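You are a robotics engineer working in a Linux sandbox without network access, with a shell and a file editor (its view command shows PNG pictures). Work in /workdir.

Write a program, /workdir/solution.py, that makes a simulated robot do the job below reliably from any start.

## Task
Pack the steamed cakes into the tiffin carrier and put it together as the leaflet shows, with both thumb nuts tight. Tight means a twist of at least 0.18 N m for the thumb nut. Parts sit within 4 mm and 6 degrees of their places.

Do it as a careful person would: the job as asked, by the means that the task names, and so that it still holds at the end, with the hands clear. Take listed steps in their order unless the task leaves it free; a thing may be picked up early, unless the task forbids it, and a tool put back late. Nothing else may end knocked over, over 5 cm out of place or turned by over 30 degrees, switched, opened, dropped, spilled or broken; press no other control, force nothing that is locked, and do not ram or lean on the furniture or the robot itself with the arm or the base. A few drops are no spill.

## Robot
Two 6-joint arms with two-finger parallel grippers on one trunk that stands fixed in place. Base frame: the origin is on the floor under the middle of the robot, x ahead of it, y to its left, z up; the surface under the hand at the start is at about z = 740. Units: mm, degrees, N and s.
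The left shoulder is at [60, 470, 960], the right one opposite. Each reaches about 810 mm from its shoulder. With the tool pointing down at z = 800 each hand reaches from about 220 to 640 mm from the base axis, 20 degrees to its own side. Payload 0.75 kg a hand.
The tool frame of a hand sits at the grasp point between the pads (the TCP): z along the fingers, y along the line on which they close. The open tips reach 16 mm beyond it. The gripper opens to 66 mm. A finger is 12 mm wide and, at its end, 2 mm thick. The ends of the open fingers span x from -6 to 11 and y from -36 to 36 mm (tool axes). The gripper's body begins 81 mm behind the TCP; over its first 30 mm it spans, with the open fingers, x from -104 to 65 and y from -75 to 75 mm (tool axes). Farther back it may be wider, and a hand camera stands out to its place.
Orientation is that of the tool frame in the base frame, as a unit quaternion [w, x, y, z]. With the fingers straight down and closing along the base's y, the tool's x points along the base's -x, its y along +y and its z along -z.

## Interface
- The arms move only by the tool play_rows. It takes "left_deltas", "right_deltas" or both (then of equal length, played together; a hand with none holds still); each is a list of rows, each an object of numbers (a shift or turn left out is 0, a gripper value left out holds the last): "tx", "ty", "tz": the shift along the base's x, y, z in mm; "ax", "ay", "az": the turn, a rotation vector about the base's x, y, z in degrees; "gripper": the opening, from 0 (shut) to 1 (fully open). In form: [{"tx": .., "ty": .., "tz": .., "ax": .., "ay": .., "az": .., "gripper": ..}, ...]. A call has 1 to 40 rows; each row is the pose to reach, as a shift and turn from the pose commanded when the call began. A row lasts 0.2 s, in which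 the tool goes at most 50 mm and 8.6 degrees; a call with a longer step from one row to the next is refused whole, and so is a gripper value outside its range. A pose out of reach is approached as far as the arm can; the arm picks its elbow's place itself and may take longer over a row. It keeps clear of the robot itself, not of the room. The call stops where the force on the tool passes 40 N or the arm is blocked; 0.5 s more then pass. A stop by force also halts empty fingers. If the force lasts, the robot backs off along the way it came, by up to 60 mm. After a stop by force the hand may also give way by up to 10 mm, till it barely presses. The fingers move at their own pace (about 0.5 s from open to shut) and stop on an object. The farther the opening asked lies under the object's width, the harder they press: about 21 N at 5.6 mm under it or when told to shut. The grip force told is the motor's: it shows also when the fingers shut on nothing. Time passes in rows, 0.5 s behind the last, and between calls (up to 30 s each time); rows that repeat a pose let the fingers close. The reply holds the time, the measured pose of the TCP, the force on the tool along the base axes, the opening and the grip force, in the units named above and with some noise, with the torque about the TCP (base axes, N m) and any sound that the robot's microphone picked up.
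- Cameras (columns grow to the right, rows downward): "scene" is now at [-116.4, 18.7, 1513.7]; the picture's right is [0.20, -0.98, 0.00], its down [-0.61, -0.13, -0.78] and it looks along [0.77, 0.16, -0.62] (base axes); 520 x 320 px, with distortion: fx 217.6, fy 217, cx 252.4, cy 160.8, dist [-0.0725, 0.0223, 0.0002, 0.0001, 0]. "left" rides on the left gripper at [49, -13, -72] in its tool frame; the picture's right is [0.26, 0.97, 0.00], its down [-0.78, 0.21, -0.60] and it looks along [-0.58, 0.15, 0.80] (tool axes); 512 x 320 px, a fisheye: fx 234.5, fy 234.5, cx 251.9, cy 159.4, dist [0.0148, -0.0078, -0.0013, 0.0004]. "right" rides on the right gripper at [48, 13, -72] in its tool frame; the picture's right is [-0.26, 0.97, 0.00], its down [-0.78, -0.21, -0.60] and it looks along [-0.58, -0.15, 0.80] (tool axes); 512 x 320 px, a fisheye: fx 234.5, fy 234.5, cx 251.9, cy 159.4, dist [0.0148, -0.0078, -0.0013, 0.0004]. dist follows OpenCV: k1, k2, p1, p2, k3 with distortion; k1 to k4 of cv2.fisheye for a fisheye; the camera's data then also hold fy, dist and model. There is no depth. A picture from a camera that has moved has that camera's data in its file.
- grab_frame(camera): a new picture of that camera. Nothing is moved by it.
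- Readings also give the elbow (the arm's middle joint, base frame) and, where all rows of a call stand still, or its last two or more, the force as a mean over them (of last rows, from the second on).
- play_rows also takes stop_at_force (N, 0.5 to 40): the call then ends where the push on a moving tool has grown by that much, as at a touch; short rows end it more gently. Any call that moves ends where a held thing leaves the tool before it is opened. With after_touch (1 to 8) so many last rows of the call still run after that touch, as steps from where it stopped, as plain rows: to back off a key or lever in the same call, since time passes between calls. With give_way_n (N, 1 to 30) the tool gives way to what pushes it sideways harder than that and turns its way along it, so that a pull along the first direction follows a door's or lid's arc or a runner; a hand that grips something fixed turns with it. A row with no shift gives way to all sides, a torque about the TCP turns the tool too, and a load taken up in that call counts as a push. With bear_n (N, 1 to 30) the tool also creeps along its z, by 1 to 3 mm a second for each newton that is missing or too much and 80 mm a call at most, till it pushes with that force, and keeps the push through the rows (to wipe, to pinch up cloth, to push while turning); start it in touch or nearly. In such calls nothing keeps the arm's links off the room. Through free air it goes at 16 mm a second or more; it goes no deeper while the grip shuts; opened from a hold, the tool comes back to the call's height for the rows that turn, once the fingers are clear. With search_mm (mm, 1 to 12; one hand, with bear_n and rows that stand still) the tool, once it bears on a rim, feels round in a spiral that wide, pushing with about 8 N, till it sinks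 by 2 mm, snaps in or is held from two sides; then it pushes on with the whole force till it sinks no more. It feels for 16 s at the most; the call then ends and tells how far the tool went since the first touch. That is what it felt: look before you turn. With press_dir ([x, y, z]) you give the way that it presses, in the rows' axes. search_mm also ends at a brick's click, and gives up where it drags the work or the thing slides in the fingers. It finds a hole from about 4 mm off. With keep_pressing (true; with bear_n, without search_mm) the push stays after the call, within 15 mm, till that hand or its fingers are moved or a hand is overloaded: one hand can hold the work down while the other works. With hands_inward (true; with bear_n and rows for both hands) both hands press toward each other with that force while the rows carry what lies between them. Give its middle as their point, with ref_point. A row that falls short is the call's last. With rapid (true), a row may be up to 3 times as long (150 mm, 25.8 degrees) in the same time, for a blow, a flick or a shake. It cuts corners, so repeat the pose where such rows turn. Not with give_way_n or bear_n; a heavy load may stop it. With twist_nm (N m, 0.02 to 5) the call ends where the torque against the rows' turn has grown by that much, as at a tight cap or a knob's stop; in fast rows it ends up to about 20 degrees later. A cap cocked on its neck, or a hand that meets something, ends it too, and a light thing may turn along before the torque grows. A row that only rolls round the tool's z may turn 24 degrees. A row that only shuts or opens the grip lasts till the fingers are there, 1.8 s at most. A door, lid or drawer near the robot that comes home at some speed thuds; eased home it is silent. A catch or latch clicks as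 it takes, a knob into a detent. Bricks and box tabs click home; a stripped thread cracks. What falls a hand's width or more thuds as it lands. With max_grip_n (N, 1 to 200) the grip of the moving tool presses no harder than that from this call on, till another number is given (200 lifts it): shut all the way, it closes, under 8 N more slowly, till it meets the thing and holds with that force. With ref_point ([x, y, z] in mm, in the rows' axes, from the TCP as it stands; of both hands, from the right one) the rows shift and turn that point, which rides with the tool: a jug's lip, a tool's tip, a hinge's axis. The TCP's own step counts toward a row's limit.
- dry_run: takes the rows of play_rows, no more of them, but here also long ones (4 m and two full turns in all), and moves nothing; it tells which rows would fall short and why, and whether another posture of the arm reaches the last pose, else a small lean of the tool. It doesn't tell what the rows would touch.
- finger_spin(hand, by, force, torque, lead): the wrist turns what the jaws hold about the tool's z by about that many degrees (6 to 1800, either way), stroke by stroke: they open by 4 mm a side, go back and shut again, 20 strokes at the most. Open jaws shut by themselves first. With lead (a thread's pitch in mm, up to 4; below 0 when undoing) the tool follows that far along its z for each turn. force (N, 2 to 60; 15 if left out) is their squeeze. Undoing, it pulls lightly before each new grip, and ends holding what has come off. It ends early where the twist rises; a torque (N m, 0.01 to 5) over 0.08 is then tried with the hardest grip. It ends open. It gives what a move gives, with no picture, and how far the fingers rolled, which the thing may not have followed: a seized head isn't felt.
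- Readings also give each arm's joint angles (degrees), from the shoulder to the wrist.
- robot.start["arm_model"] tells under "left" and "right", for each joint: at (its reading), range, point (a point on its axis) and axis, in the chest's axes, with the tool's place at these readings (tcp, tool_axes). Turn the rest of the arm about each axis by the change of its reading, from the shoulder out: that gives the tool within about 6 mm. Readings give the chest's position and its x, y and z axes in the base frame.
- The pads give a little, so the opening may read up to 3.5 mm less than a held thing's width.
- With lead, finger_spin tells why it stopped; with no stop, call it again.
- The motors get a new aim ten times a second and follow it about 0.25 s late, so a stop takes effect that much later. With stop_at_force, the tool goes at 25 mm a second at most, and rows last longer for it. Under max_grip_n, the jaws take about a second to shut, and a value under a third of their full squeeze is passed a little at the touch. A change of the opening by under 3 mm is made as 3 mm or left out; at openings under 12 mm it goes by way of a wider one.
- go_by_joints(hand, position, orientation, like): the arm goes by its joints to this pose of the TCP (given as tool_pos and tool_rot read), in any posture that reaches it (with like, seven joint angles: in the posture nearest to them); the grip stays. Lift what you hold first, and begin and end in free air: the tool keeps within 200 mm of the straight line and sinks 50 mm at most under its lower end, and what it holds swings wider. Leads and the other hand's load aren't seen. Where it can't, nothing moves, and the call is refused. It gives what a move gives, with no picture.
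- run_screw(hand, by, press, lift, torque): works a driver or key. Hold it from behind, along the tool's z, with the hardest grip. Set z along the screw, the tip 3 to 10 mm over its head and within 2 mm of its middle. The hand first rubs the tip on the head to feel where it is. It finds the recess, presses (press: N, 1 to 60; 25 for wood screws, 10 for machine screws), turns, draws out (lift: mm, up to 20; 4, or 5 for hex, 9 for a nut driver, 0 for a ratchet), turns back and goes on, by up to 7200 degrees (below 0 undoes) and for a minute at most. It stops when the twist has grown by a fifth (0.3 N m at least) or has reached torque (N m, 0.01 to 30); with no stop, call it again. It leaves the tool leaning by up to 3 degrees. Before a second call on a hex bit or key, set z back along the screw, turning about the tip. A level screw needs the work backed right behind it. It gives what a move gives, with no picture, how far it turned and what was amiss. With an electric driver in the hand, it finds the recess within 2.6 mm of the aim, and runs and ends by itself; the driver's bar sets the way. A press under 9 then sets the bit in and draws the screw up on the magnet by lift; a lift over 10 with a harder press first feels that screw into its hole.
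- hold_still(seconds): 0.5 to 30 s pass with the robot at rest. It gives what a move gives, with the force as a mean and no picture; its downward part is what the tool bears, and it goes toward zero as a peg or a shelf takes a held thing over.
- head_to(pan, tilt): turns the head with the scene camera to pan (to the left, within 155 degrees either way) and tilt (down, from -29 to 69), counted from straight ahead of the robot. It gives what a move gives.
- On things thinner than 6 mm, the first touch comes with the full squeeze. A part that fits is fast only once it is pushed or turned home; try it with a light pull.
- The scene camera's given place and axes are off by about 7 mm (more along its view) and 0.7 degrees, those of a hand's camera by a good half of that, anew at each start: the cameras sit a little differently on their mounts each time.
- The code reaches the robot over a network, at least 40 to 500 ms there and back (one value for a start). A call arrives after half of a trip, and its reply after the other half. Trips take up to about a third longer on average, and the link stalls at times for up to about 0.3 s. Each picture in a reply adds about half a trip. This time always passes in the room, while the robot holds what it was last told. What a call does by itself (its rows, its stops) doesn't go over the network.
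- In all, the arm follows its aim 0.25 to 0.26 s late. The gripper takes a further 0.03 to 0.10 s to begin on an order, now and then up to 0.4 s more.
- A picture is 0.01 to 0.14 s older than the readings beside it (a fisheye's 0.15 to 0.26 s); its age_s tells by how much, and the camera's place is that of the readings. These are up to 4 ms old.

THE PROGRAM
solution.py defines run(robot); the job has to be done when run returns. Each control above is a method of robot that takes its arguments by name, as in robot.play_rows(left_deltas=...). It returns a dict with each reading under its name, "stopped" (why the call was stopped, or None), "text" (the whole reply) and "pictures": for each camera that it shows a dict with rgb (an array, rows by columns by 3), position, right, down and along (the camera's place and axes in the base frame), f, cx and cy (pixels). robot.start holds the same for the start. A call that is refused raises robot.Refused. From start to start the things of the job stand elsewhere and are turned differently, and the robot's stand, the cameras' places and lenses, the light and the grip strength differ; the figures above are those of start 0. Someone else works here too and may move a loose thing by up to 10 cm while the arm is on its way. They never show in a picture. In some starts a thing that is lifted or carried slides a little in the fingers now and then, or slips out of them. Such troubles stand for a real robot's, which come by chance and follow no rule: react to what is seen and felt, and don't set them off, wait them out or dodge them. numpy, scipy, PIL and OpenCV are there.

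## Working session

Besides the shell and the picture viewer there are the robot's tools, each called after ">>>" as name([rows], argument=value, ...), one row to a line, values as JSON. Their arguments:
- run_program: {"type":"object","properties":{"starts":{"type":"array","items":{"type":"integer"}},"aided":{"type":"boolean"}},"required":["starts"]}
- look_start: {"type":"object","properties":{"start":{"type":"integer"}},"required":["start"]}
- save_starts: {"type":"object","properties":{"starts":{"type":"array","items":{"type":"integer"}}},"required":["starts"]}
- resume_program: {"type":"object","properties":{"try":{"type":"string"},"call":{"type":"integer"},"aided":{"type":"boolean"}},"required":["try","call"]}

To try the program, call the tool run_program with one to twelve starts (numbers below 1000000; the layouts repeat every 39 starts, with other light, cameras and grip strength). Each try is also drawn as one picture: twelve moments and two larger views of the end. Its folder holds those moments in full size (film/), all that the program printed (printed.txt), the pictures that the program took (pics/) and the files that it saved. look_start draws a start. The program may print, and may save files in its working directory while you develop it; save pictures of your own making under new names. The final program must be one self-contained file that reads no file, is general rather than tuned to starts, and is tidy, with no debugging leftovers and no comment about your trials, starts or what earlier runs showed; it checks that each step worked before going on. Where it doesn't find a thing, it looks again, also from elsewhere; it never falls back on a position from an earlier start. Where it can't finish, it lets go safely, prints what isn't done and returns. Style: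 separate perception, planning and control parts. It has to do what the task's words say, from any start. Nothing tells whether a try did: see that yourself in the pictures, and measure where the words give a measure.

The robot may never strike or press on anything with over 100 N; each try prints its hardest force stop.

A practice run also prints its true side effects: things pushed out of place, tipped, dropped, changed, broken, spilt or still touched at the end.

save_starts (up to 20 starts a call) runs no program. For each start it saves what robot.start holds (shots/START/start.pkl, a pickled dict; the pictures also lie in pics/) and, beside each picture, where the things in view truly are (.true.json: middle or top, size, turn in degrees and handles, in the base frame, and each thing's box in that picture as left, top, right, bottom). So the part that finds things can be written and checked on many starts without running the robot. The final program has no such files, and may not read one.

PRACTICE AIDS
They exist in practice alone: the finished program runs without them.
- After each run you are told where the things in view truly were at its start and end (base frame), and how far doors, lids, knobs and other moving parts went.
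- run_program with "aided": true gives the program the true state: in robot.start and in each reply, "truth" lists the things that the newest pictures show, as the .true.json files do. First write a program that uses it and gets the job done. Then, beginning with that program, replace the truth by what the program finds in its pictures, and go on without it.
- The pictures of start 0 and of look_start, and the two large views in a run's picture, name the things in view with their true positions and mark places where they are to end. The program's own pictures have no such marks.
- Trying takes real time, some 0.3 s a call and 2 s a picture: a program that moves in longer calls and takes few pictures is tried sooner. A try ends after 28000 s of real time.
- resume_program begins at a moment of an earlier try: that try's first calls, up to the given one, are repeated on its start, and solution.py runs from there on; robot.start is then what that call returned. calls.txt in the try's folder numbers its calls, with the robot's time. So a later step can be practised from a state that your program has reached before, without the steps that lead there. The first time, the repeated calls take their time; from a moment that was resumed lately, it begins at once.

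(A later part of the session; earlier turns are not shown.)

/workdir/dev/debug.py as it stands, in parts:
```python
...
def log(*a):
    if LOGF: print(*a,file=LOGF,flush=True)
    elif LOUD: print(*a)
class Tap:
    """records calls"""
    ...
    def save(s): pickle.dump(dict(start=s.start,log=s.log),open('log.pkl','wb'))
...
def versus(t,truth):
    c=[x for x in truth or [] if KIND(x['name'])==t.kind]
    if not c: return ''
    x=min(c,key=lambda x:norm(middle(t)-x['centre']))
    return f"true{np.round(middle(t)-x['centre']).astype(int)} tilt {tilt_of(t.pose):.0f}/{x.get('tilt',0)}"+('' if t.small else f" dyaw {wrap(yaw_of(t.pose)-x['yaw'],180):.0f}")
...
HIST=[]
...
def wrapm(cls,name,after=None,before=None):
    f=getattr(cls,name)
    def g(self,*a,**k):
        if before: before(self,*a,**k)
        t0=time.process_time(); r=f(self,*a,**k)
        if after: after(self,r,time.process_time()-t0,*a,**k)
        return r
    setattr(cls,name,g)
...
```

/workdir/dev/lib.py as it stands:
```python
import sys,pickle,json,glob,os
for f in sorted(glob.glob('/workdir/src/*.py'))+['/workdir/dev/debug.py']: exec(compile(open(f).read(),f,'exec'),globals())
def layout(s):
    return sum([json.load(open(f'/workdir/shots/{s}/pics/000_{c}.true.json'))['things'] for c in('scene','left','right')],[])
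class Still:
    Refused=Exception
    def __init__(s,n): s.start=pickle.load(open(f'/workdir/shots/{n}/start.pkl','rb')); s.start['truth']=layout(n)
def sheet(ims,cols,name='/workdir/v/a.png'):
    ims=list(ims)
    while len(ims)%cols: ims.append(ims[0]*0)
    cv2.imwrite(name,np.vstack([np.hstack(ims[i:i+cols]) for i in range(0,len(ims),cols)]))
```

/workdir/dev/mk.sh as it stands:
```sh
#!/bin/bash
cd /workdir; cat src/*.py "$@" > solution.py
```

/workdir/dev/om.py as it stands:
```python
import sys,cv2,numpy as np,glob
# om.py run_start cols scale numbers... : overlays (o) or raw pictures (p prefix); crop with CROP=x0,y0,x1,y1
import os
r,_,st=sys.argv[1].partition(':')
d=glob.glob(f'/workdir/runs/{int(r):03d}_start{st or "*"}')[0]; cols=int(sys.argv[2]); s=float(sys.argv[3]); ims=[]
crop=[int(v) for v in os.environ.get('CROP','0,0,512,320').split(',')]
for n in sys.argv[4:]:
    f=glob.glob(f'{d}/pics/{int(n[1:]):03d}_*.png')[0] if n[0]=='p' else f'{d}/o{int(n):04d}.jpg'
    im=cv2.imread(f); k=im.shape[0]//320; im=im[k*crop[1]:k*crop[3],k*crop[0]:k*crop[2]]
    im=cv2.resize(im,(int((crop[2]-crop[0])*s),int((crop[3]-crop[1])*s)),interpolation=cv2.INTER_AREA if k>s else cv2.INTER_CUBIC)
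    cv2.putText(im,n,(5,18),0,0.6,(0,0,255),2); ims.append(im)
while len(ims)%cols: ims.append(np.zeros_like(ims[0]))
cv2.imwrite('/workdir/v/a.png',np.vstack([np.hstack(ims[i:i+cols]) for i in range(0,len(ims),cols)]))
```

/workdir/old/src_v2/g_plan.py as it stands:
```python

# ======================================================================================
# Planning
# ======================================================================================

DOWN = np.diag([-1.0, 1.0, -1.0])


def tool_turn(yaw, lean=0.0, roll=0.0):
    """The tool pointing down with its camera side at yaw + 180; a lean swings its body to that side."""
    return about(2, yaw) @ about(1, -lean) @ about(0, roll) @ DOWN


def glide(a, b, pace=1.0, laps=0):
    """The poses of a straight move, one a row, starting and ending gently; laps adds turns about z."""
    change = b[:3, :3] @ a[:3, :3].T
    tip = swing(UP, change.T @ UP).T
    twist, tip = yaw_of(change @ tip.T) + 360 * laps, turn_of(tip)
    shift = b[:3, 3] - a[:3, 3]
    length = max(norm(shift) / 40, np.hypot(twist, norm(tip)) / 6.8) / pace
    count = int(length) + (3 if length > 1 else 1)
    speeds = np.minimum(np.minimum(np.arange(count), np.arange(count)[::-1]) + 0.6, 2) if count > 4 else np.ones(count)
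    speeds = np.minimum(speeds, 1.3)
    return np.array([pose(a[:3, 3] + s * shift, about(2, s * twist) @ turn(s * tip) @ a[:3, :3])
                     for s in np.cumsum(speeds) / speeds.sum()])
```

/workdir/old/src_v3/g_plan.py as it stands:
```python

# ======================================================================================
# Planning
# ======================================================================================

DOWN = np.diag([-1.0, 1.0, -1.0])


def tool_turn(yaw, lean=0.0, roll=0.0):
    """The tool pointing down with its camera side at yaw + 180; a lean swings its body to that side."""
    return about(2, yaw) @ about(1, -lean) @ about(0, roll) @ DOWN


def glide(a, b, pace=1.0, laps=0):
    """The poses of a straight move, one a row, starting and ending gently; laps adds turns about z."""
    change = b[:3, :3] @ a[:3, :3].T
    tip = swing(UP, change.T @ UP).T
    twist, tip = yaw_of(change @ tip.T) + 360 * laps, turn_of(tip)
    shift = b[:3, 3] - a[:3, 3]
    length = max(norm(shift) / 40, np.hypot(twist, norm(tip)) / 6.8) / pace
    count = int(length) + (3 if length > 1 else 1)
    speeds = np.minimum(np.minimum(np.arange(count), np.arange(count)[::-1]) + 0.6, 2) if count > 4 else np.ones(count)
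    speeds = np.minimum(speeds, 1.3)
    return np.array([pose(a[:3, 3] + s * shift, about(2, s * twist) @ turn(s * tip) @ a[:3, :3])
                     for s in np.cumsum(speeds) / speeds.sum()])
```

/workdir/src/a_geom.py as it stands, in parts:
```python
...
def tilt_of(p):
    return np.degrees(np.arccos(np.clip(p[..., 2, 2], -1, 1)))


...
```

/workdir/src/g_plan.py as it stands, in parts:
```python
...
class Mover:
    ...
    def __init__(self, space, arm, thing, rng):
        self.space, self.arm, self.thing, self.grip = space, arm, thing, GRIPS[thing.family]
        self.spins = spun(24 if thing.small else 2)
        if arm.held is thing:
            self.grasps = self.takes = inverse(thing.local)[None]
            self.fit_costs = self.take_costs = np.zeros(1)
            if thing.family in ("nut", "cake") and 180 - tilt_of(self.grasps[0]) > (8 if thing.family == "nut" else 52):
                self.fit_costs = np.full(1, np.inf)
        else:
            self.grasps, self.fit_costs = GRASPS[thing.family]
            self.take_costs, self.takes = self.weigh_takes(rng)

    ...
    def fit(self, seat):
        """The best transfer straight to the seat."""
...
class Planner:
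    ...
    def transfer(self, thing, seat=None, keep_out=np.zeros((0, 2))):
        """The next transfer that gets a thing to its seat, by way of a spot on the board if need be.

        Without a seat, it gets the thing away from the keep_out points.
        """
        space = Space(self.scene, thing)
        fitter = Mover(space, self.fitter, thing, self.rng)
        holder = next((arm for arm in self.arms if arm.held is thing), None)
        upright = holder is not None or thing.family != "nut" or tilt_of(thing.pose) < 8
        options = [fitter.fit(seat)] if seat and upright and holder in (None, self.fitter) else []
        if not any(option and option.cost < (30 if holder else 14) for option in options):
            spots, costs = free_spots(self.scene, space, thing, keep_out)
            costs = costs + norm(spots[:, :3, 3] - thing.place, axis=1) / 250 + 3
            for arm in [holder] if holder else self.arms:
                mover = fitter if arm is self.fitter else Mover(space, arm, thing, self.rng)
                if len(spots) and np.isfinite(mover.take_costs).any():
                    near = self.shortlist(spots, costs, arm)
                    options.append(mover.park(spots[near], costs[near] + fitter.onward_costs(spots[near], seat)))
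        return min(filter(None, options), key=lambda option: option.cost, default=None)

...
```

```bash
cd /workdir && python3 - <<'E'
p='/workdir/src/g_plan.py'; s=open(p).read()
s=s.replace('''        upright = holder is not None or thing.family != "nut" or tilt_of(thing.pose) < 8
        options = [fitter.fit(seat)] if seat and upright and holder''','''        options = [fitter.fit(seat)] if seat and holder''')
s=s.replace('(8 if thing.family == "nut" else 52)','(4 if thing.family == "nut" else 52)')
open(p,'w').write(s)
E
cd dev && export OMP_NUM_THREADS=1 OPENBLAS_NUM_THREADS=1; (timeout 560 python3 fake.py $(seq 0 2 38) > /tmp/f0.txt 2>&1 &  timeout 560 python3 fake.py $(seq 1 2 38) > /tmp/f1.txt 2>&1; wait); cat /tmp/f0.txt /tmp/f1.txt | uniq -c | cut -c1-250
```

```text
      1 0 ok robot 576s cpu 7s haul(15,210,0) reach527 gc/r:9 bc/r:10
      1 2 ok robot 618s cpu 7s haul(30,225,0) reach526 gc/r:7 yp/r:7 bc/r:7 pc/r:7
      1 4 FAIL put a brown cake in the yellow pan: too many tries robot 475s cpu 9s haul(-30,15,0) reach523 gc/r:9 bc/r:9 bc/r:8 bc/r:8 bc/r:8 bc/r:8 bc/r:8 bc/r:8 bc/r:8 bc/r:8 bc/r:8 bc/r:8 bc/r:8
      1 6 ok robot 652s cpu 11s han/l:6 haul(-75,30,-30) reach533 gc/r:13 yp/r:19 bc/r:13 nut/l:8
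     21 Trying again: there is no clear way for the left arm
      1 8 FAIL put the yellow pan on the frame: there is no clear way for the left arm robot 311s cpu 12s pc/l:6 haul(30,330,0) haul(-15,0,0) reach570 gc/r:9 yp/r:14
      1 10 ok robot 647s cpu 7s haul(30,180,0) reach525 gc/r:6 yp/r:8 bc/r:6 pc/r:6
      1 12 ok robot 568s cpu 7s haul(0,135,0) reach526 gc/r:9 bc/r:9 bc/l:6
     24 Trying again: no hand can move the handle
      1 14 FAIL put the handle on: no hand can move the handle robot 436s cpu 10s reach512 gc/r:7 bc/r:7
      1 16 ok robot 700s cpu 11s pp/l:7 han/l:8 haul(-105,120,0) reach521 gc/r:9 yp/r:13 bc/r:9 pc/r:9 nut/l:8
      1 18 ok robot 684s cpu 8s haul(-15,240,0) reach524 gc/r:8 yp/r:9 bc/l:8 bc/r:8 pc/r:8 nut/l:7
      1 20 ok robot 650s cpu 8s haul(-15,240,-15) reach537 gc/r:9 yp/r:9 bc/r:9 pc/r:9
      1 22 ok robot 650s cpu 10s pp/l:8 haul(-30,240,0) reach534 gc/r:11 yp/r:15 bc/r:11 pc/r:11
      1 24 ok robot 661s cpu 12s han/l:6 haul(-90,15,0) reach539 gc/r:13 bc/r:13 pc/r:10 nut/l:15 nut/l:8
      1 26 ok robot 664s cpu 9s haul(15,195,-15) reach539 gc/r:10 yp/r:10 bc/l:7 bc/r:10 pc/r:9
      1 28 ok robot 614s cpu 8s haul(0,135,0) reach526 gc/r:11 bc/r:10 bc/l:6 nut/l:12
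      1 30 ok robot 663s cpu 9s haul(0,75,0) reach525 gc/l:7 gc/r:9 bc/r:8 pc/r:8 nut/l:12
      1 32 ok robot 633s cpu 8s haul(0,225,0) reach534 gc/r:7 yp/r:11 bc/r:7 pc/r:7
     24 Trying again: no hand can move the yellow pan
      1 34 FAIL put the yellow pan on the frame: no hand can move the yellow pan robot 234s cpu 9s han/l:6 nut/l:8 haul(-120,15,-15) reach527 gc/r:12
      1 36 ok robot 671s cpu 13s han/l:6 haul(-30,150,30) reach524 gc/r:7 yp/r:7 bc/r:8 pc/r:7
      1 38 ok robot 651s cpu 8s haul(-15,225,0) reach530 gc/r:7 yp/r:9 bc/r:7 pc/r:10
     21 Trying again: there is no clear way for the left arm
      1 1 FAIL put a brown cake in the yellow pan: there is no clear way for the left arm robot 469s cpu 13s han/l:6 nut/l:8 haul(-120,45,0) reach526 gc/l:36 gc/l:10 gc/r:14 yp/r:20 bc/r:14
      1 3 ok robot 598s cpu 7s haul(15,195,0) reach528 gc/r:10 bc/r:9 pc/r:10
      1 5 ok robot 591s cpu 8s haul(-30,195,0) reach527 gc/r:7 bc/r:7 pc/r:7 nut/l:7
      1 7 ok robot 579s cpu 8s haul(0,75,0) reach525 gc/r:9 bc/r:8 pc/r:8
      1 9 ok robot 678s cpu 11s nut/l:8 haul(-30,240,0) reach525 gc/l:7 gc/r:9 yp/r:18 bc/r:9 pc/r:9
      1 11 ok robot 551s cpu 6s haul(-15,165,0) reach533 gc/r:7 bc/r:9
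      1 13 ok robot 643s cpu 7s haul(15,150,0) reach525 gc/r:8 yp/r:8 bc/r:7 pc:19 pc/r:8
      1 15 ok robot 602s cpu 8s haul(0,75,0) reach525 gc/r:8 bc/r:7 nut/l:10
      1 17 ok robot 706s cpu 12s han/l:6 haul(-90,60,-30) reach523 gc/r:12 yp/r:15 bc/r:11 pc/r:10 nut/l:8
     23 Trying again: there is no clear way for the left arm
      1 19 FAIL put the green pan on the frame: there is no clear way for the left arm robot 54s cpu 4s 
      1 21 ok robot 548s cpu 7s haul(0,45,0) reach525 gc/r:7 bc/r:8
      1 23 ok robot 652s cpu 8s haul(-15,240,0) reach524 gc/r:8 yp/r:9 bc/l:9 bc/r:9 pc/r:8
      1 25 ok robot 643s cpu 9s pp/l:11 haul(-15,255,0) reach537 gc/r:11 yp/r:18 bc/r:11 pc/r:11
      1 27 ok robot 636s cpu 7s haul(30,180,0) reach524 gc/r:7 yp/r:8 bc/r:7 pc:19 pc/r:7
      1 29 ok robot 610s cpu 9s han/l:6 haul(-90,15,0) reach529 gc/r:9 bc/r:10 nut/l:8
      1 31 ok robot 719s cpu 11s pp/l:8 han/l:8 haul(-120,105,0) reach520 gc/r:10 yp/r:14 bc/r:10 pc/r:10 nut/l:13
      1 33 ok robot 754s cpu 15s han/l:6 nut/l:8 haul(-135,15,-15) reach530 gc/r:14 gc/l:8 yp/l:12 bc/r:14 bc/l:8 pc/r:10
      1 35 ok robot 581s cpu 7s haul(15,150,-15) reach528 gc/r:8 bc/r:9 pc/r:8
      1 37 ok robot 657s cpu 10s pp/l:9 haul(-15,285,0) reach531 gc/r:13 yp/r:16 bc/r:13 bc/l:7 pc/r:13
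```

```bash
cd /workdir && cat > dev/full.py <<'E'
_run=run
def run(robot):
    global LOGF
    import traceback,builtins
    LOGF=open('log.txt','w'); R=Tap(robot); t0=time.time()
    def both(*a): log('PRINT',*a); builtins.print(*a)
    globals()['print']=lambda *a,**k: builtins.print(*a,**k) if k else both(*a)
    st=Job.steps
    def steps(self):
        for w,f in st(self): yield w,(lambda w=w,f=f:(log(f'== {w} [{R.n}] t={R.t:.0f}'),f()))
    Job.steps=steps
    try: _run(R)
    except Exception: print(traceback.format_exc()[-900:])
    finally: R.save(); print(f'robot {R.t:.0f}s real {time.time()-t0:.0f}s cpu {time.process_time():.0f}s calls {R.n}',*HIST)
E
python3 - <<'E'
p='/workdir/dev/debug.py'; s=open(p).read()
s+='''
def _sr(self,r,dt,thing,seat): log(f'   SITS {thing.kind} {r} off {thing.local[:3,3]-seat.local[:3,3]} tilt {tilt_of(thing.local):.1f}',versus(thing,self.rig.robot.truth))
wrapm(Job,'sits_right',_sr)
def _tk(self,r,dt,arm,thing,grasp): log(f'   TAKE {thing.kind} {r} gap {arm.gap}')
wrapm(Hands,'take',_tk)
def _ch(self,r,dt,arm,*o):
    t=arm.held; log(f'     in hand {t.local[:3,3]} axis {t.local[:3,2]*57.3} gap {arm.gap}')
wrapm(Hands,'check_hold',_ch)
'''
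open(p,'w').write(s)
E
dev/mk.sh dev/debug.py dev/full.py && python3 -c "import solution"
```

```text
(no output)
```

>>> run_program(starts=[0,7,21], aided=true)

```text
start 0: the program ran to its end; ended at 124 s after 86 calls; force stops 0; side effects: rt bowl0 is still touched; picture: runs/011_start0/film.png
truly, at the start (base frame, mm): tiffin frame middle [550.0, 185.0, 842.0], turned -90.0 degrees; green tiffin pan middle [575.0, 403.0, 774.0], turned -90.0 degrees; green steamed cake middle [410.0, 596.0, 768.0], turned 114.0 degrees; green steamed cake middle [519.0, -180.0, 768.0], turned -94.0 degrees; yellow tiffin pan middle [575.0, -33.0, 774.0], turned -90.0 degrees; brown steamed cake middle [531.0, 554.0, 768.0], turned -176.0 degrees; brown steamed cake middle [610.0, -229.0, 768.0], turned 92.0 degrees; pink tiffin pan middle [393.0, 426.0, 774.0], turned 6.0 degrees; pink steamed cake middle [623.0, 565.0, 768.0], turned -167.0 degrees; pink steamed cake middle [349.0, -166.0, 768.0], turned 43.0 degrees; tiffin cover middle [417.0, -33.0, 760.0], turned -90.0 degrees; carrying handle middle [437.0, 185.0, 778.0], turned -90.0 degrees; thumb nut middle [326.0, 102.0, 749.0], turned 25.0 degrees; thumb nut middle [380.0, 147.0, 756.0], turned -90.0 degrees; black work board middle [495.0, 185.0, 744.0], turned -90.0 degrees
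truly, at the end (base frame, mm): tiffin frame middle [550.0, 185.0, 842.0], turned -90.0 degrees; green tiffin pan middle [333.0, 402.0, 1022.0], turned 136.0 degrees; green steamed cake middle [410.0, 596.0, 768.0], turned 114.0 degrees; green steamed cake middle [519.0, -180.0, 768.0], turned -94.0 degrees; yellow tiffin pan middle [575.0, -33.0, 774.0], turned -90.0 degrees; brown steamed cake middle [531.0, 554.0, 768.0], turned -176.0 degrees; brown steamed cake middle [610.0, -229.0, 768.0], turned 92.0 degrees; pink tiffin pan middle [393.0, 426.0, 774.0], turned 6.0 degrees; pink steamed cake middle [623.0, 565.0, 768.0], turned -167.0 degrees; pink steamed cake middle [349.0, -166.0, 768.0], turned 43.0 degrees; tiffin cover middle [417.0, -33.0, 760.0], turned -90.0 degrees; carrying handle middle [437.0, 185.0, 778.0], turned -90.0 degrees; thumb nut middle [326.0, 102.0, 749.0], turned 25.0 degrees; thumb nut middle [380.0, 147.0, 756.0], turned -90.0 degrees; prayer mat middle [520.0, -395.0, 742.0], its own corners [[342.0, -277.0, 741.0], [342.0, -516.0, 741.0], [699.0, -519.0, 741.0], [699.0, -271.0, 741.0]], 100% lying open; black work board middle [495.0, 185.0, 744.0], turned -90.0 degrees
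Trying again: the frame is not where it was
Trying again: the frame is not where it was
Trying again: the frame is not where it was
Trying again: the frame is not where it was
Trying again: the frame is not where it was
Trying again: the frame is not where it was
Trying again: the frame is not where it was
Trying again: the frame is not where it was
Trying again: the frame is not where it was
Trying again: the frame is not where it was
Trying again: the frame is not where it was
Trying again: the frame is not where it was
Trying again: the frame is not where it was
Trying again: the frame is not where it was
Trying again: the frame is not where it was
Trying again: the frame is not where it was
Trying again: the frame is not where it was
Trying again: the frame is not where it was
Trying again: the frame is not where it was
Trying again: the frame is not where it was
Trying again: the frame is not where it was
Trying again: the frame is not where it was
Trying again: the frame is not where it was
Stopped: the frame is not where it was. Not done: put the green pan on the frame; bring the frame within reach; put a green cake in the green pan; put a green cake in the green pan; put the yellow pan on the frame; put a brown cake in the yellow pan; put a brown cake in the yellow pan; put the pink pan on the frame; put a pink cake in the pink pan; put a pink cake in the pink pan; put the cover on; put the handle on; screw a thumb nut on tight; screw a thumb nut on tight.
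robot 124s real 170s cpu 21s calls 86

start 7: the program ran to its end; ended at 305 s after 180 calls; force stops 0; side effects: rt bowl1 is still touched; picture: runs/011_start7/film.png
truly, at the start (base frame, mm): tiffin frame middle [500.0, 185.0, 842.0], turned -90.0 degrees; green tiffin pan middle [525.0, 403.0, 774.0], turned -90.0 degrees; green steamed cake middle [376.0, 583.0, 768.0], turned 99.0 degrees; green steamed cake middle [460.0, -195.0, 768.0], turned 5.0 degrees; yellow tiffin pan middle [525.0, -33.0, 774.0], turned -90.0 degrees; brown steamed cake middle [506.0, 620.0, 764.0], turned -73.0 degrees; brown steamed cake middle [557.0, -169.0, 768.0], turned 27.0 degrees; pink tiffin pan middle [338.0, 438.0, 774.0], turned -107.0 degrees; pink steamed cake middle [575.0, 558.0, 768.0], turned -113.0 degrees; pink steamed cake middle [378.0, -169.0, 768.0], turned -55.0 degrees; tiffin cover middle [367.0, -33.0, 760.0], turned -90.0 degrees; carrying handle middle [387.0, 185.0, 778.0], turned -90.0 degrees; thumb nut middle [288.0, 278.0, 756.0], turned 120.0 degrees; thumb nut middle [328.0, 125.0, 756.0], turned -1.0 degrees; black work board middle [445.0, 185.0, 744.0], turned -90.0 degrees; prayer mat middle [470.0, -395.0, 742.0], its own corners [[292.0, -277.0, 741.0], [292.0, -516.0, 741.0], [649.0, -519.0, 741.0], [649.0, -271.0, 741.0]], 100% lying open
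truly, at the end (base frame, mm): tiffin frame middle [500.0, 261.0, 842.0], turned -89.0 degrees; green tiffin pan middle [500.0, 263.0, 790.0], turned -89.0 degrees; green steamed cake middle [498.0, 290.0, 788.0], turned 41.0 degrees; green steamed cake middle [502.0, 236.0, 788.0], turned -130.0 degrees; yellow tiffin pan middle [329.0, 406.0, 1022.0], turned 156.0 degrees; brown steamed cake middle [557.0, -169.0, 768.0], turned 27.0 degrees; pink tiffin pan middle [338.0, 438.0, 774.0], turned -107.0 degrees; pink steamed cake middle [378.0, -169.0, 768.0], turned -55.0 degrees; tiffin cover middle [367.0, -33.0, 760.0], turned -90.0 degrees; carrying handle middle [387.0, 185.0, 778.0], turned -90.0 degrees; thumb nut middle [288.0, 278.0, 756.0], turned 120.0 degrees; thumb nut middle [328.0, 125.0, 756.0], turned -1.0 degrees; prayer mat middle [470.0, -395.0, 742.0], its own corners [[292.0, -277.0, 741.0], [292.0, -516.0, 741.0], [649.0, -519.0, 741.0], [649.0, -271.0, 741.0]], 100% lying open; black work board middle [445.0, 185.0, 744.0], turned -90.0 degrees
Trying again: the frame is not where it was
Trying again: the frame is not where it was
Trying again: the frame is not where it was
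Trying again: the frame is not where it was
Trying again: the frame is not where it was
Trying again: the frame is not where it was
Trying again: the frame is not where it was
Trying again: the frame is not where it was
Trying again: the frame is not where it was
Trying again: the frame is not where it was
Trying again: the frame is not where it was
Trying again: the frame is not where it was
Trying again: the frame is not where it was
Trying again: the frame is not where it was
Trying again: the frame is not where it was
Trying again: the frame is not where it was
Trying again: the frame is not where it was
Trying again: the frame is not where it was
Trying again: the frame is not where it was
Trying again: the frame is not where it was
Trying again: the frame is not where it was
Trying again: the frame is not where it was
Trying again: the frame is not where it was
Stopped: the frame is not where it was. Not done: put the yellow pan on the frame; put a brown cake in the yellow pan; put a brown cake in the yellow pan; put the pink pan on the frame; put a pink cake in the pink pan; put a pink cake in the pink pan; put the cover on; put the handle on; screw a thumb nut on tight; screw a thumb nut on tight.
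robot 305s real 344s cpu 34s calls 180 haul(0,75,0) reach528 gc/r:9

start 21: the program ran to its end; ended at 109 s after 86 calls; force stops 0; side effects: rt bowl0 is still touched; picture: runs/011_start21/film.png
truly, at the start (base frame, mm): tiffin frame middle [549.0, 305.0, 842.0], turned -91.0 degrees; green tiffin pan middle [579.0, 522.0, 774.0], turned -91.0 degrees; green steamed cake middle [400.0, 707.0, 768.0], turned 64.0 degrees; green steamed cake middle [486.0, -59.0, 768.0], turned -91.0 degrees; yellow tiffin pan middle [569.0, 86.0, 774.0], turned -91.0 degrees; brown steamed cake middle [518.0, 713.0, 768.0], turned 54.0 degrees; brown steamed cake middle [569.0, -42.0, 768.0], turned -7.0 degrees; pink tiffin pan middle [372.0, 526.0, 774.0], turned 78.0 degrees; pink steamed cake middle [594.0, 702.0, 768.0], turned -41.0 degrees; pink steamed cake middle [344.0, -68.0, 768.0], turned -120.0 degrees; tiffin cover middle [388.0, 96.0, 760.0], turned -70.0 degrees; carrying handle middle [436.0, 307.0, 778.0], turned -91.0 degrees; thumb nut middle [358.0, 371.0, 756.0], turned 95.0 degrees; thumb nut middle [379.0, 242.0, 756.0], turned 164.0 degrees; black work board middle [494.0, 306.0, 744.0], turned -91.0 degrees
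truly, at the end (base frame, mm): tiffin frame middle [549.0, 305.0, 842.0], turned -91.0 degrees; green tiffin pan middle [336.0, 412.0, 1019.0], turned 142.0 degrees; green steamed cake middle [400.0, 707.0, 768.0], turned 64.0 degrees; green steamed cake middle [486.0, -59.0, 768.0], turned -91.0 degrees; yellow tiffin pan middle [569.0, 86.0, 774.0], turned -91.0 degrees; brown steamed cake middle [518.0, 713.0, 768.0], turned 54.0 degrees; brown steamed cake middle [569.0, -42.0, 768.0], turned -7.0 degrees; pink tiffin pan middle [372.0, 526.0, 774.0], turned 78.0 degrees; pink steamed cake middle [594.0, 702.0, 768.0], turned -41.0 degrees; pink steamed cake middle [344.0, -68.0, 768.0], turned -120.0 degrees; tiffin cover middle [388.0, 96.0, 760.0], turned -70.0 degrees; carrying handle middle [436.0, 307.0, 778.0], turned -91.0 degrees; thumb nut middle [358.0, 371.0, 756.0], turned 95.0 degrees; thumb nut middle [379.0, 242.0, 756.0], turned 164.0 degrees; black work board middle [494.0, 306.0, 744.0], turned -91.0 degrees; prayer mat middle [520.0, -295.0, 742.0], its own corners [[342.0, -177.0, 741.0], [342.0, -416.0, 741.0], [699.0, -418.0, 741.0], [699.0, -171.0, 741.0]], 100% lying open
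Trying again: the frame is not where it was
Trying again: the frame is not where it was
Trying again: the frame is not where it was
Trying again: the frame is not where it was
Trying again: the frame is not where it was
Trying again: the frame is not where it was
Trying again: the frame is not where it was
Trying again: the frame is not where it was
Trying again: the frame is not where it was
Trying again: the frame is not where it was
Trying again: the frame is not where it was
Trying again: the frame is not where it was
Trying again: the frame is not where it was
Trying again: the frame is not where it was
Trying again: the frame is not where it was
Trying again: the frame is not where it was
Trying again: the frame is not where it was
Trying again: the frame is not where it was
Trying again: the frame is not where it was
Trying again: the frame is not where it was
Trying again: the frame is not where it was
Trying again: the frame is not where it was
Trying again: the frame is not where it was
Stopped: the frame is not where it was. Not done: put the green pan on the frame; bring the frame within reach; put a green cake in the green pan; put a green cake in the green pan; put the yellow pan on the frame; put a brown cake in the yellow pan; put a brown cake in the yellow pan; put the pink pan on the frame; put a pink cake in the pink pan; put a pink cake in the pink pan; put the cover on; put the handle on; screw a thumb nut on tight; screw a thumb nut on tight.
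robot 109s real 162s cpu 21s calls 86
```

```bash
cd /workdir && head -130 runs/011_start7/log.txt | cut -c1-230
```

```text
== find the things [0] t=0
  [0] t=0 look 4.3s 
     FOUND frame [504.7 191.5 749. ] yaw -89.9 tilt 0.0 true[5 7 0] tilt 0/0 dyaw 0
     FOUND cover [372.3 -26.4 749. ] yaw -89.9 tilt 0.0 true[5 7 0] tilt 0/0 dyaw 0
     FOUND pink pan [342.9 445.9 749. ] yaw -107.0 tilt 0.0 true[5 8 0] tilt 0/0 dyaw -0
     FOUND handle [391.9 191.2 749. ] yaw -90.0 tilt 0.0 true[5 6 0] tilt 0/0 dyaw 0
     FOUND pink cake [ 383.1 -162.   749. ] yaw 0.0 tilt 0.0 true[5 7 0] tilt 0/0
     FOUND nut [293.  284.9 749. ] yaw 0.0 tilt 0.0 true[5 7 0] tilt 0/0
  [0] t=0 look 1.3s 
     FOUND green cake [ 464.7 -189.5  749. ] yaw -0.0 tilt 0.0 true[5 6 0] tilt 0/0
     FOUND brown cake [ 561.9 -163.6  749. ] yaw -0.0 tilt 0.0 true[5 5 0] tilt 0/0
     FOUND nut [332.7 130.1 749. ] yaw 0.0 tilt 0.0 true[5 5 0] tilt 0/0
  [2] t=11 look 1.7s 
     FOUND green pan [530.4 409.  749. ] yaw -90.1 tilt 0.0 true[5 6 0] tilt 0/0 dyaw -0
     FOUND green cake [380.4 590.4 749. ] yaw 0.0 tilt 0.0 true[4 7 0] tilt 0/0
     FOUND brown cake [508.2 612.2 751.9] yaw 91.2 tilt 19.7 true[ 3 -1  6] tilt 20/20
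     FOUND pink cake [580.6 565.7 749. ] yaw 0.0 tilt 0.0 true[6 8 0] tilt 0/0
  [4] t=16 look 0.2s 
  [6] t=19 look 0.8s 
     FOUND yellow pan [532.  -28.5 749. ] yaw -89.8 tilt 0.0 true[7 4 0] tilt 0/0 dyaw 0
  [8] t=23 look 0.1s 
== put the green pan on the frame [8] t=23
  PLAN green pan [530.1 408.2 749. ] yaw -89.7 tilt 0.0 left pick -> seat [505.5 189.  765. ] yaw 90.3 tilt 0.0 cost 3.0 lean 30>30 (0.1s)
  [11] t=32 look 0.2s green pan 653 0.91 true[6 4 0] tilt 0/0 dyaw 0; 
   TAKE green pan True gap 4.8
  [16] t=39 look 0.2s green pan 610 0.91 true[5 4 0] tilt 1/1 dyaw -0; 
     in hand [-18.4  60.1  37.4] axis [ 28.   -0.2 -50. ] gap 4.8
  PLAN green pan [529.3 413.  772.3] yaw -86.3 tilt 0.9 left held -> seat [505.9 189.1 765. ] yaw -89.8 tilt 0.0 cost 0.8 lean 30>29 (0.0s)
  [18] t=44 look 0.3s frame 95 0.87 true[6 4 0] tilt 0/0 dyaw 0; green pan 611 0.90 true[7 4 1] tilt 0/0 dyaw -0; 
     in hand [-18.5  59.9  37.5] axis [ 28.    0.1 -50. ] gap 4.6
  [20] t=47 look 0.3s frame 102 0.83 true[6 4 0] tilt 0/0 dyaw 0; green pan 608 0.91 true[6 4 1] tilt 0/0 dyaw 0; BAD [('nut', 25, 0.0)]
     in hand [-18.5  59.9  37.6] axis [ 28.    0.1 -50. ] gap 4.6
   settled [-1.5  0.4 -0.5  0.3  0.   0.2]
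  [26] t=57 look 0.4s frame 103 0.85 true[6 4 0] tilt 0/0 dyaw 0; green pan 609 0.89 true[6 4 1] tilt 0/0 dyaw -0; BAD [('nut', 39, 0.21)]
     in hand [-18.4  59.9  37.7] axis [ 27.9   0.1 -50. ] gap 4.6
   THREAD green pan short 1.9 miss [ 0.7  0.3  1.7 -0.1 -0.4 -0.2] rel [ -0.1   0.9 134.1] yaw -0.2 tilt 0.4 F [-1.0, 0.3, -1.0]
  [28] t=61 look 0.2s frame 114 0.83 true[6 4 0] tilt 0/0 dyaw 0; green pan 612 0.91 true[6 4 1] tilt 0/0 dyaw 0; 
     in hand [-18.2  60.   37.7] axis [ 27.8  -0.  -50.1] gap 4.6
  [32] t=67 look 0.3s frame 123 0.84 true[6 4 0] tilt 0/0 dyaw 0; green pan 579 0.94 true[6 4 0] tilt 0/0 dyaw 1; BAD [('nut', 26, 0.23)]
   SITS green pan True off [-0.7  0.4  0.3] tilt 0.3 true[6 4 0] tilt 0/0 dyaw 1
== bring the frame within reach [32] t=67
  SITE [506.  264.2 749. ] yaw -89.8 tilt 0.0 move [ 0. 75.  0.] reach [464.2 527.8] blockers [] (0.0s)
  [34] t=69 look 0.2s green pan 648 0.94 true[6 4 1] tilt 0/0 dyaw 1; 
   TAKE green pan True gap 5.0
  [39] t=77 look 0.3s frame 120 0.77 true[5 4 0] tilt 0/0 dyaw -1; green pan 597 0.92 true[6 4 1] tilt 0/0 dyaw -0; 
     in hand [-19.2  59.6  36. ] axis [ 28.2   0.3 -49.9] gap 4.8
  [41] t=79 look 0.2s frame 111 0.83 true[6 4 0] tilt 0/0 dyaw 0; green pan 597 0.92 true[6 4 1] tilt 0/0 dyaw -0; 
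     in hand [-19.2  59.5  36.2] axis [ 28.1   0.5 -49.9] gap 4.8
  [45] t=84 look 0.3s frame 146 0.79 true[6 4 0] tilt 0/0 dyaw 0; green pan 545 0.87 true[6 4 1] tilt 0/0 dyaw 0; 
  SITE [505.6 265.4 749. ] yaw -89.0 tilt 0.0 move [0. 0. 0.] reach [462.5 527.8] blockers [] (0.0s)
== put a green cake in the green pan [45] t=84
  PLAN green cake [380.9 587.5 749. ] yaw -0.0 tilt 0.0 left pick -> seat [505.3 293.7 769.7] yaw -58.8 tilt 0.2 cost 6.7 lean 22>22 (0.6s)
  [47] t=92 look 0.2s green cake 106 0.81 true[5 4 0] tilt 0/0; 
   TAKE green cake True gap 36.1
  [51] t=100 look 0.3s green cake 76 0.68 true[ 5  5 -8] tilt 1/1; 
     in hand [-9.1  1.4 36.7] axis [ 21.9   0.8 -52.9] gap 36.0
  PLAN green cake [378.8 587.1 767.9] yaw -0.1 tilt 1.1 left held -> seat [505.6 293.3 769.7] yaw -58.8 tilt 0.2 cost 3.3 lean 23>22 (0.1s)
  [53] t=106 look 0.3s frame 533 0.90 true[6 4 0] tilt 0/0 dyaw -0; green cake 80 0.51 true[ 7  5 -6] tilt 1/1; 
     in hand [-9.2  1.6 36.6] axis [ 22.3   0.4 -52.8] gap 36.0
   settled [ 0.8  0.8  0.3 -0.   0.1  0.3]
  [56] t=110 look 0.3s frame 546 0.91 true[6 4 0] tilt 0/0 dyaw -0; green cake 80 0.55 true[ 7  3 -3] tilt 4/1; BAD [('pink cake', 16, 0.44)]
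     in hand [-9.1  1.9 32.4] axis [ 24.2  -2.7 -51.9] gap 36.0
  [58] t=113 look 0.2s frame 599 0.85 true[6 4 0] tilt 0/0 dyaw -0; green cake 81 0.67 true[ 7  4 -3] tilt 1/4; 
     in hand [-9.2  1.8 32.5] axis [ 24.3  -2.2 -51.8] gap 36.0
   settled [-1.1 -0.1 -0.3  0.1  0.4 -0.1]
  [64] t=122 look 0.2s frame 667 0.94 true[6 4 0] tilt 0/0 dyaw -0; green cake 164 0.78 true[6 3 2] tilt 1/0; 
   SITS green cake True off [-0.2 -1.2  0.8] tilt 1.2 true[6 3 2] tilt 1/0
== put a green cake in the green pan [64] t=122
  PLAN green cake [ 467.2 -191.3  749. ] yaw -0.0 tilt 0.0 right pick -> park [441.5  58.7 749. ] yaw -150.0 tilt 0.0 cost 8.8 lean 33>33 (0.1s)
  [67] t=131 look 0.2s green cake 102 0.86 true[6 3 0] tilt 0/0; 
   TAKE green cake True gap 35.2
  [71] t=138 look 0.2s green cake 75 0.49 true[6 3 1] tilt 1/1; 
     in hand [-8.4 -0.5 27.4] axis [ 31.1   0.1 -48.1] gap 35.5
  PLAN green cake [ 461.2 -194.3  772.5] yaw -59.8 tilt 1.3 right held -> park [440.4  57.7 749. ] yaw -150.0 tilt 0.0 cost 8.8 lean 34>33 (0.0s)
  [74] t=151 look 0.5s green cake 76 0.47 true[6 3 1] tilt 4/4; BAD [('nut', 15, 0.2)]
     in hand [-8.3 -0.4 27.4] axis [ 31.2   0.2 -48.1] gap 35.5
  [79] t=158 look 0.2s green cake 117 0.79 true[6 3 0] tilt 0/0; 
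  PLAN green cake [440.5  58.1 749. ] yaw -150.2 tilt 0.0 left pick -> seat [505.4 237.  770. ] yaw 121.1 tilt 0.2 cost 6.6 lean 22>22 (0.6s)
  [84] t=176 look 0.2s green cake 115 0.81 true[6 3 0] tilt 0/0; 
   TAKE green cake True gap 36.4
  [89] t=184 look 0.2s green cake 107 0.56 true[  5   0 -12] tilt 6/1; 
     in hand [-10.5   3.8  38.1] axis [ 25.1  -4.  -51.4] gap 35.1
  PLAN green cake [437.5  58.3 758.6] yaw 165.3 tilt 5.9 left held -> seat [505.3 236.6 769.9] yaw 121.1 tilt 0.2 cost 5.6 lean 32>26 (0.1s)
  [92] t=199 look 0.3s frame 490 0.83 true[6 2 0] tilt 0/0 dyaw -0; green cake 121 0.43 true[  5   0 -13] tilt 2/6; 
     in hand [-10.5   3.7  38.1] axis [ 25.1  -4.  -51.3] gap 35.1
   settled [-1.1 -0.1 -1.  -0.  -0.2 -0.1]
  [94] t=201 look 0.3s frame 553 0.85 true[6 2 0] tilt 0/0 dyaw -0; green cake 90 0.37 true[  5   0 -11] tilt 0/6; 
     in hand [-10.5   3.7  38.1] axis [ 25.1  -4.  -51.4] gap 35.1
  [96] t=204 look 0.4s frame 599 0.77 true[6 2 0] tilt 0/0 dyaw -0; green cake 89 0.39 true[  5   0 -12] tilt 0/6; 
     in hand [-10.5   3.7  38.1] axis [ 25.1  -4.  -51.4] gap 35.1
   settled [ 0.9  0.4 -0.2 -0.1 -0.1  0. ]
  [102] t=213 look 0.3s frame 664 0.85 true[6 2 0] tilt 0/0 dyaw -0; green cake 154 0.78 true[5 2 2] tilt 1/0; 
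   SITS green cake True off [-0.5  1.1  0.8] tilt 0.9 true[5 2 2] tilt 1/0
== put the yellow pan on the frame [102] t=213
  PLAN yellow pan [531.  -31.1 749. ] yaw -90.1 tilt 0.0 left pick -> seat [505.7 263.4 815. ] yaw -89.0 tilt 0.0 cost 10.3 lean 30>30 (0.0s)
  [104] t=219 look 0.2s yellow pan 532 0.97 true[6 2 0] tilt 0/0 dyaw -0; 
   TAKE yellow pan True gap 5.2
  [110] t=227 look 0.3s yellow pan 596 0.88 true[6 2 0] tilt 1/0 dyaw -0; 
     in hand [-16.8 -60.4  36.5] axis [ 27.4   0.8 -50.3] gap 5.0
  PLAN yellow pan [526.7 -29.1 759.4] yaw -92.4 tilt 0.6 left held -> seat [505.8 263.2 815. ] yaw -89.0 tilt 0.0 cost 5.7 lean 28>29 (0.0s)
  [112] t=233 look 0.4s frame 0 0.00 true[6 2 0] tilt 0/0 dyaw -0; yellow pan 598 0.87 true[5 2 0] tilt 2/3 dyaw 0; 
PRINT Trying again: the frame is not where it was
  PLAN yellow pan [510.6 253.7 975.3] yaw -89.5 tilt 2.6 left held -> seat [505.9 263.2 815. ] yaw -89.1 tilt 0.0 cost 4.5 lean 31>28 (0.0s)
  [115] t=236 look 0.5s frame 0 0.00 true[6 2 0] tilt 0/0 dyaw -0; yellow pan 593 0.88 true[5 2 0] tilt 0/1 dyaw -0; 
PRINT Trying again: the frame is not where it was
  PLAN yellow pan [505.9 262.9 950.6] yaw -89.2 tilt 0.5 left held -> seat [505.9 263.2 815. ] yaw -89.1 tilt 0.0 cost 4.3 lean 29>28 (0.0s)
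  [118] t=239 look 0.4s frame 0 0.00 true[6 2 0] tilt 0/0 dyaw -0; yellow pan 599 0.88 true[6 3 1] tilt 1/0 dyaw -0; 
PRINT Trying again: the frame is not where it was
  PLAN yellow pan [504.1 263.2 947.7] yaw -89.3 tilt 0.4 left held -> seat [505.9 263.2 815. ] yaw -89.1 tilt 0.0 cost 4.3 lean 28>28 (0.0s)
  [121] t=242 look 0.5s frame 0 0.00 true[6 2 0] tilt 0/0 dyaw -0; yellow pan 599 0.88 true[6 2 1] tilt 1/1 dyaw -0; 
PRINT Trying again: the frame is not where it was
  PLAN yellow pan [507.5 261.6 951.4] yaw -89.3 tilt 0.7 left held -> seat [505.9 263.2 815. ] yaw -89.1 tilt 0.0 cost 4.4 lean 28>28 (0.0s)
  [124] t=245 look 0.5s frame 0 0.00 true[6 2 0] tilt 0/0 dyaw -0; yellow pan 600 0.88 true[5 2 1] tilt 0/0 dyaw -0; 
PRINT Trying again: the frame is not where it was
  PLAN yellow pan [505.1 263.4 949.8] yaw -89.2 tilt 0.3 left held -> seat [505.9 263.2 815. ] yaw -89.1 tilt 0.0 cost 4.3 lean 28>28 (0.0s)
  [127] t=248 look 0.5s frame 0 0.00 true[6 2 0] tilt 0/0 dyaw -0; yellow pan 599 0.88 true[6 2 1] tilt 0/0 dyaw -0; 
PRINT Trying again: the frame is not where it was
  PLAN yellow pan [505.6 263.7 950. ] yaw -89.1 tilt 0.2 left held -> seat [505.9 263.2 815. ] yaw -89.1 tilt 0.0 cost 4.3 lean 28>28 (0.0s)
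  [130] t=250 look 0.5s frame 0 0.00 true[6 2 0] tilt 0/0 dyaw -0; yellow pan 600 0.88 true[6 2 1] tilt 1/1 dyaw 0; 
PRINT Trying again: the frame is not where it was
  PLAN yellow pan [507.6 261.9 951.3] yaw -88.9 tilt 0.7 left held -> seat [505.9 263.2 815. ] yaw -89.1 tilt 0.0 cost 4.3 lean 28>28 (0.0s)
  [133] t=253 look 0.5s frame 0 0.00 true[6 2 0] tilt 0/0 dyaw -0; yellow pan 600 0.89 true[6 2 1] tilt 0/0 dyaw -0; 
PRINT Trying again: the frame is not where it was
  PLAN yellow pan [505.7 264.1 949.6] yaw -89.4 tilt 0.3 left held -> seat [505.9 263.2 815. ] yaw -89.1 tilt 0.0 cost 4.2 lean 27>28 (0.0s)
  [136] t=256 look 0.5s frame 0 0.00 true[6 2 0] tilt 0/0 dyaw -0; yellow pan 600 0.88 true[5 2 1] tilt 0/1 dyaw -0; 
PRINT Trying again: the frame is not where it was
  PLAN yellow pan [504.4 263.3 948.5] yaw -88.9 tilt 0.4 left held -> seat [505.9 263.2 815. ] yaw -89.1 tilt 0.0 cost 4.2 lean 27>28 (0.0s)
  [139] t=259 look 0.5s frame 0 0.00 true[6 2 0] tilt 0/0 dyaw -0; yellow pan 600 0.89 true[6 2 1] tilt 0/0 dyaw -0; 
PRINT Trying again: the frame is not where it was
  PLAN yellow pan [505.6 262.8 949.4] yaw -89.2 tilt 0.2 left held -> seat [505.9 263.2 815. ] yaw -89.1 tilt 0.0 cost 4.2 lean 28>28 (0.0s)
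```

```bash
cd /workdir && head -42 runs/011_start0/log.txt | cut -c1-230
```

```text
== find the things [0] t=0
  [0] t=0 look 3.6s 
     FOUND frame [550.8 193.4 749. ] yaw -89.3 tilt 0.0 true[1 8 0] tilt 0/0 dyaw 1
     FOUND cover [421.  -26.5 749. ] yaw -89.3 tilt 0.0 true[4 6 0] tilt 0/0 dyaw 1
     FOUND pink pan [391.2 434.4 749. ] yaw -172.4 tilt 0.0 true[-2  8  0] tilt 0/0 dyaw 2
     FOUND handle [437.9 191.8 749. ] yaw -89.3 tilt 0.0 true[1 7 0] tilt 0/0 dyaw 1
     FOUND pink cake [ 354.6 -159.4  749. ] yaw 0.0 tilt 0.0 true[6 7 0] tilt 0/0
  [0] t=0 look 2.8s 
     FOUND yellow pan [577.8 -26.3 749. ] yaw -89.8 tilt 0.0 true[3 7 0] tilt 0/0 dyaw 0
     FOUND green cake [ 523.8 -173.4  749. ] yaw 0.0 tilt 0.0 true[5 7 0] tilt 0/0
     FOUND brown cake [ 614.3 -220.8  749. ] yaw 0.0 tilt 0.0 true[4 8 0] tilt 0/0
     FOUND nut [328.1 106.3 742.7] yaw -145.3 tilt 16.8 true[0 3 1] tilt 17/20
     FOUND nut [381.1 150.9 749. ] yaw 0.0 tilt 0.0 true[1 4 0] tilt 0/0
  [2] t=12 look 1.6s 
     FOUND green pan [576.7 410.4 749. ] yaw -90.2 tilt 0.0 true[2 7 0] tilt 0/0 dyaw -0
     FOUND green cake [409.9 603.9 749. ] yaw 0.0 tilt 0.0 true[0 8 0] tilt 0/0
     FOUND brown cake [532.  561.7 749. ] yaw -0.0 tilt 0.0 true[1 8 0] tilt 0/0
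     FOUND pink cake [623.8 573.6 749. ] yaw -0.0 tilt 0.0 true[1 9 0] tilt 0/0
  [4] t=17 look 0.1s 
  [6] t=20 look 0.2s 
  [8] t=24 look 0.1s 
== put the green pan on the frame [8] t=24
  PLAN green pan [576.9 409.9 749. ] yaw -89.9 tilt 0.0 left pick -> seat [553.4 190.4 765. ] yaw -89.6 tilt 0.0 cost 3.3 lean 30>30 (0.1s)
  [10] t=27 look 0.3s green pan 517 0.99 true[2 6 0] tilt 0/0 dyaw 0; 
   TAKE green pan True gap 5.2
  [15] t=36 look 0.2s green pan 613 0.85 true[3 6 0] tilt 1/1 dyaw 1; 
     in hand [-19.1 -59.1  38.8] axis [ 27.9  -0.8 -50. ] gap 4.8
  PLAN green pan [575.2 405.8 770.2] yaw -93.2 tilt 1.3 left held -> seat [553.6 190.1 765. ] yaw -89.6 tilt 0.0 cost 1.5 lean 29>29 (0.0s)
  [18] t=44 look 0.4s frame 0 0.00 true[4 5 0] tilt 0/0 dyaw 0; green pan 617 0.89 true[3 6 1] tilt 1/1 dyaw 1; BAD [('brown cake', 56, 0.45)]
PRINT Trying again: the frame is not where it was
  PLAN green pan [559.9 188.7 952.9] yaw -90.0 tilt 0.8 left held -> seat [553.7 190.1 765. ] yaw -89.6 tilt 0.0 cost 1.4 lean 29>29 (0.0s)
  [21] t=48 look 0.4s frame 0 0.00 true[4 5 0] tilt 0/0 dyaw 0; green pan 616 0.89 true[3 6 1] tilt 1/0 dyaw 1; 
PRINT Trying again: the frame is not where it was
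  PLAN green pan [553.6 189.8 944.1] yaw -89.4 tilt 0.6 left held -> seat [553.7 190.1 765. ] yaw -89.6 tilt 0.0 cost 1.3 lean 29>29 (0.0s)
  [24] t=51 look 0.4s frame 0 0.00 true[4 5 0] tilt 0/0 dyaw 0; green pan 620 0.89 true[3 5 1] tilt 0/0 dyaw 0; 
PRINT Trying again: the frame is not where it was
  PLAN green pan [553.6 191.1 949.7] yaw -89.5 tilt 0.1 left held -> seat [553.7 190.1 765. ] yaw -89.6 tilt 0.0 cost 1.3 lean 29>29 (0.0s)
  [27] t=54 look 0.4s frame 0 0.00 true[4 5 0] tilt 0/0 dyaw 0; green pan 623 0.89 true[4 5 1] tilt 0/0 dyaw 0; 
PRINT Trying again: the frame is not where it was
  PLAN green pan [552.5 190.  949.6] yaw -90.0 tilt 0.2 left held -> seat [553.7 190.1 765. ] yaw -89.6 tilt 0.0 cost 1.3 lean 29>29 (0.0s)
  [30] t=57 look 0.4s frame 0 0.00 true[4 5 0] tilt 0/0 dyaw 0; green pan 619 0.90 true[4 6 1] tilt 1/1 dyaw 0; 
PRINT Trying again: the frame is not where it was
```

```bash
cd /workdir && python3 dev/om.py 11:7 3 1.25 18 20 26 51 56 58 89 96 112
```

```text
(no output)
```

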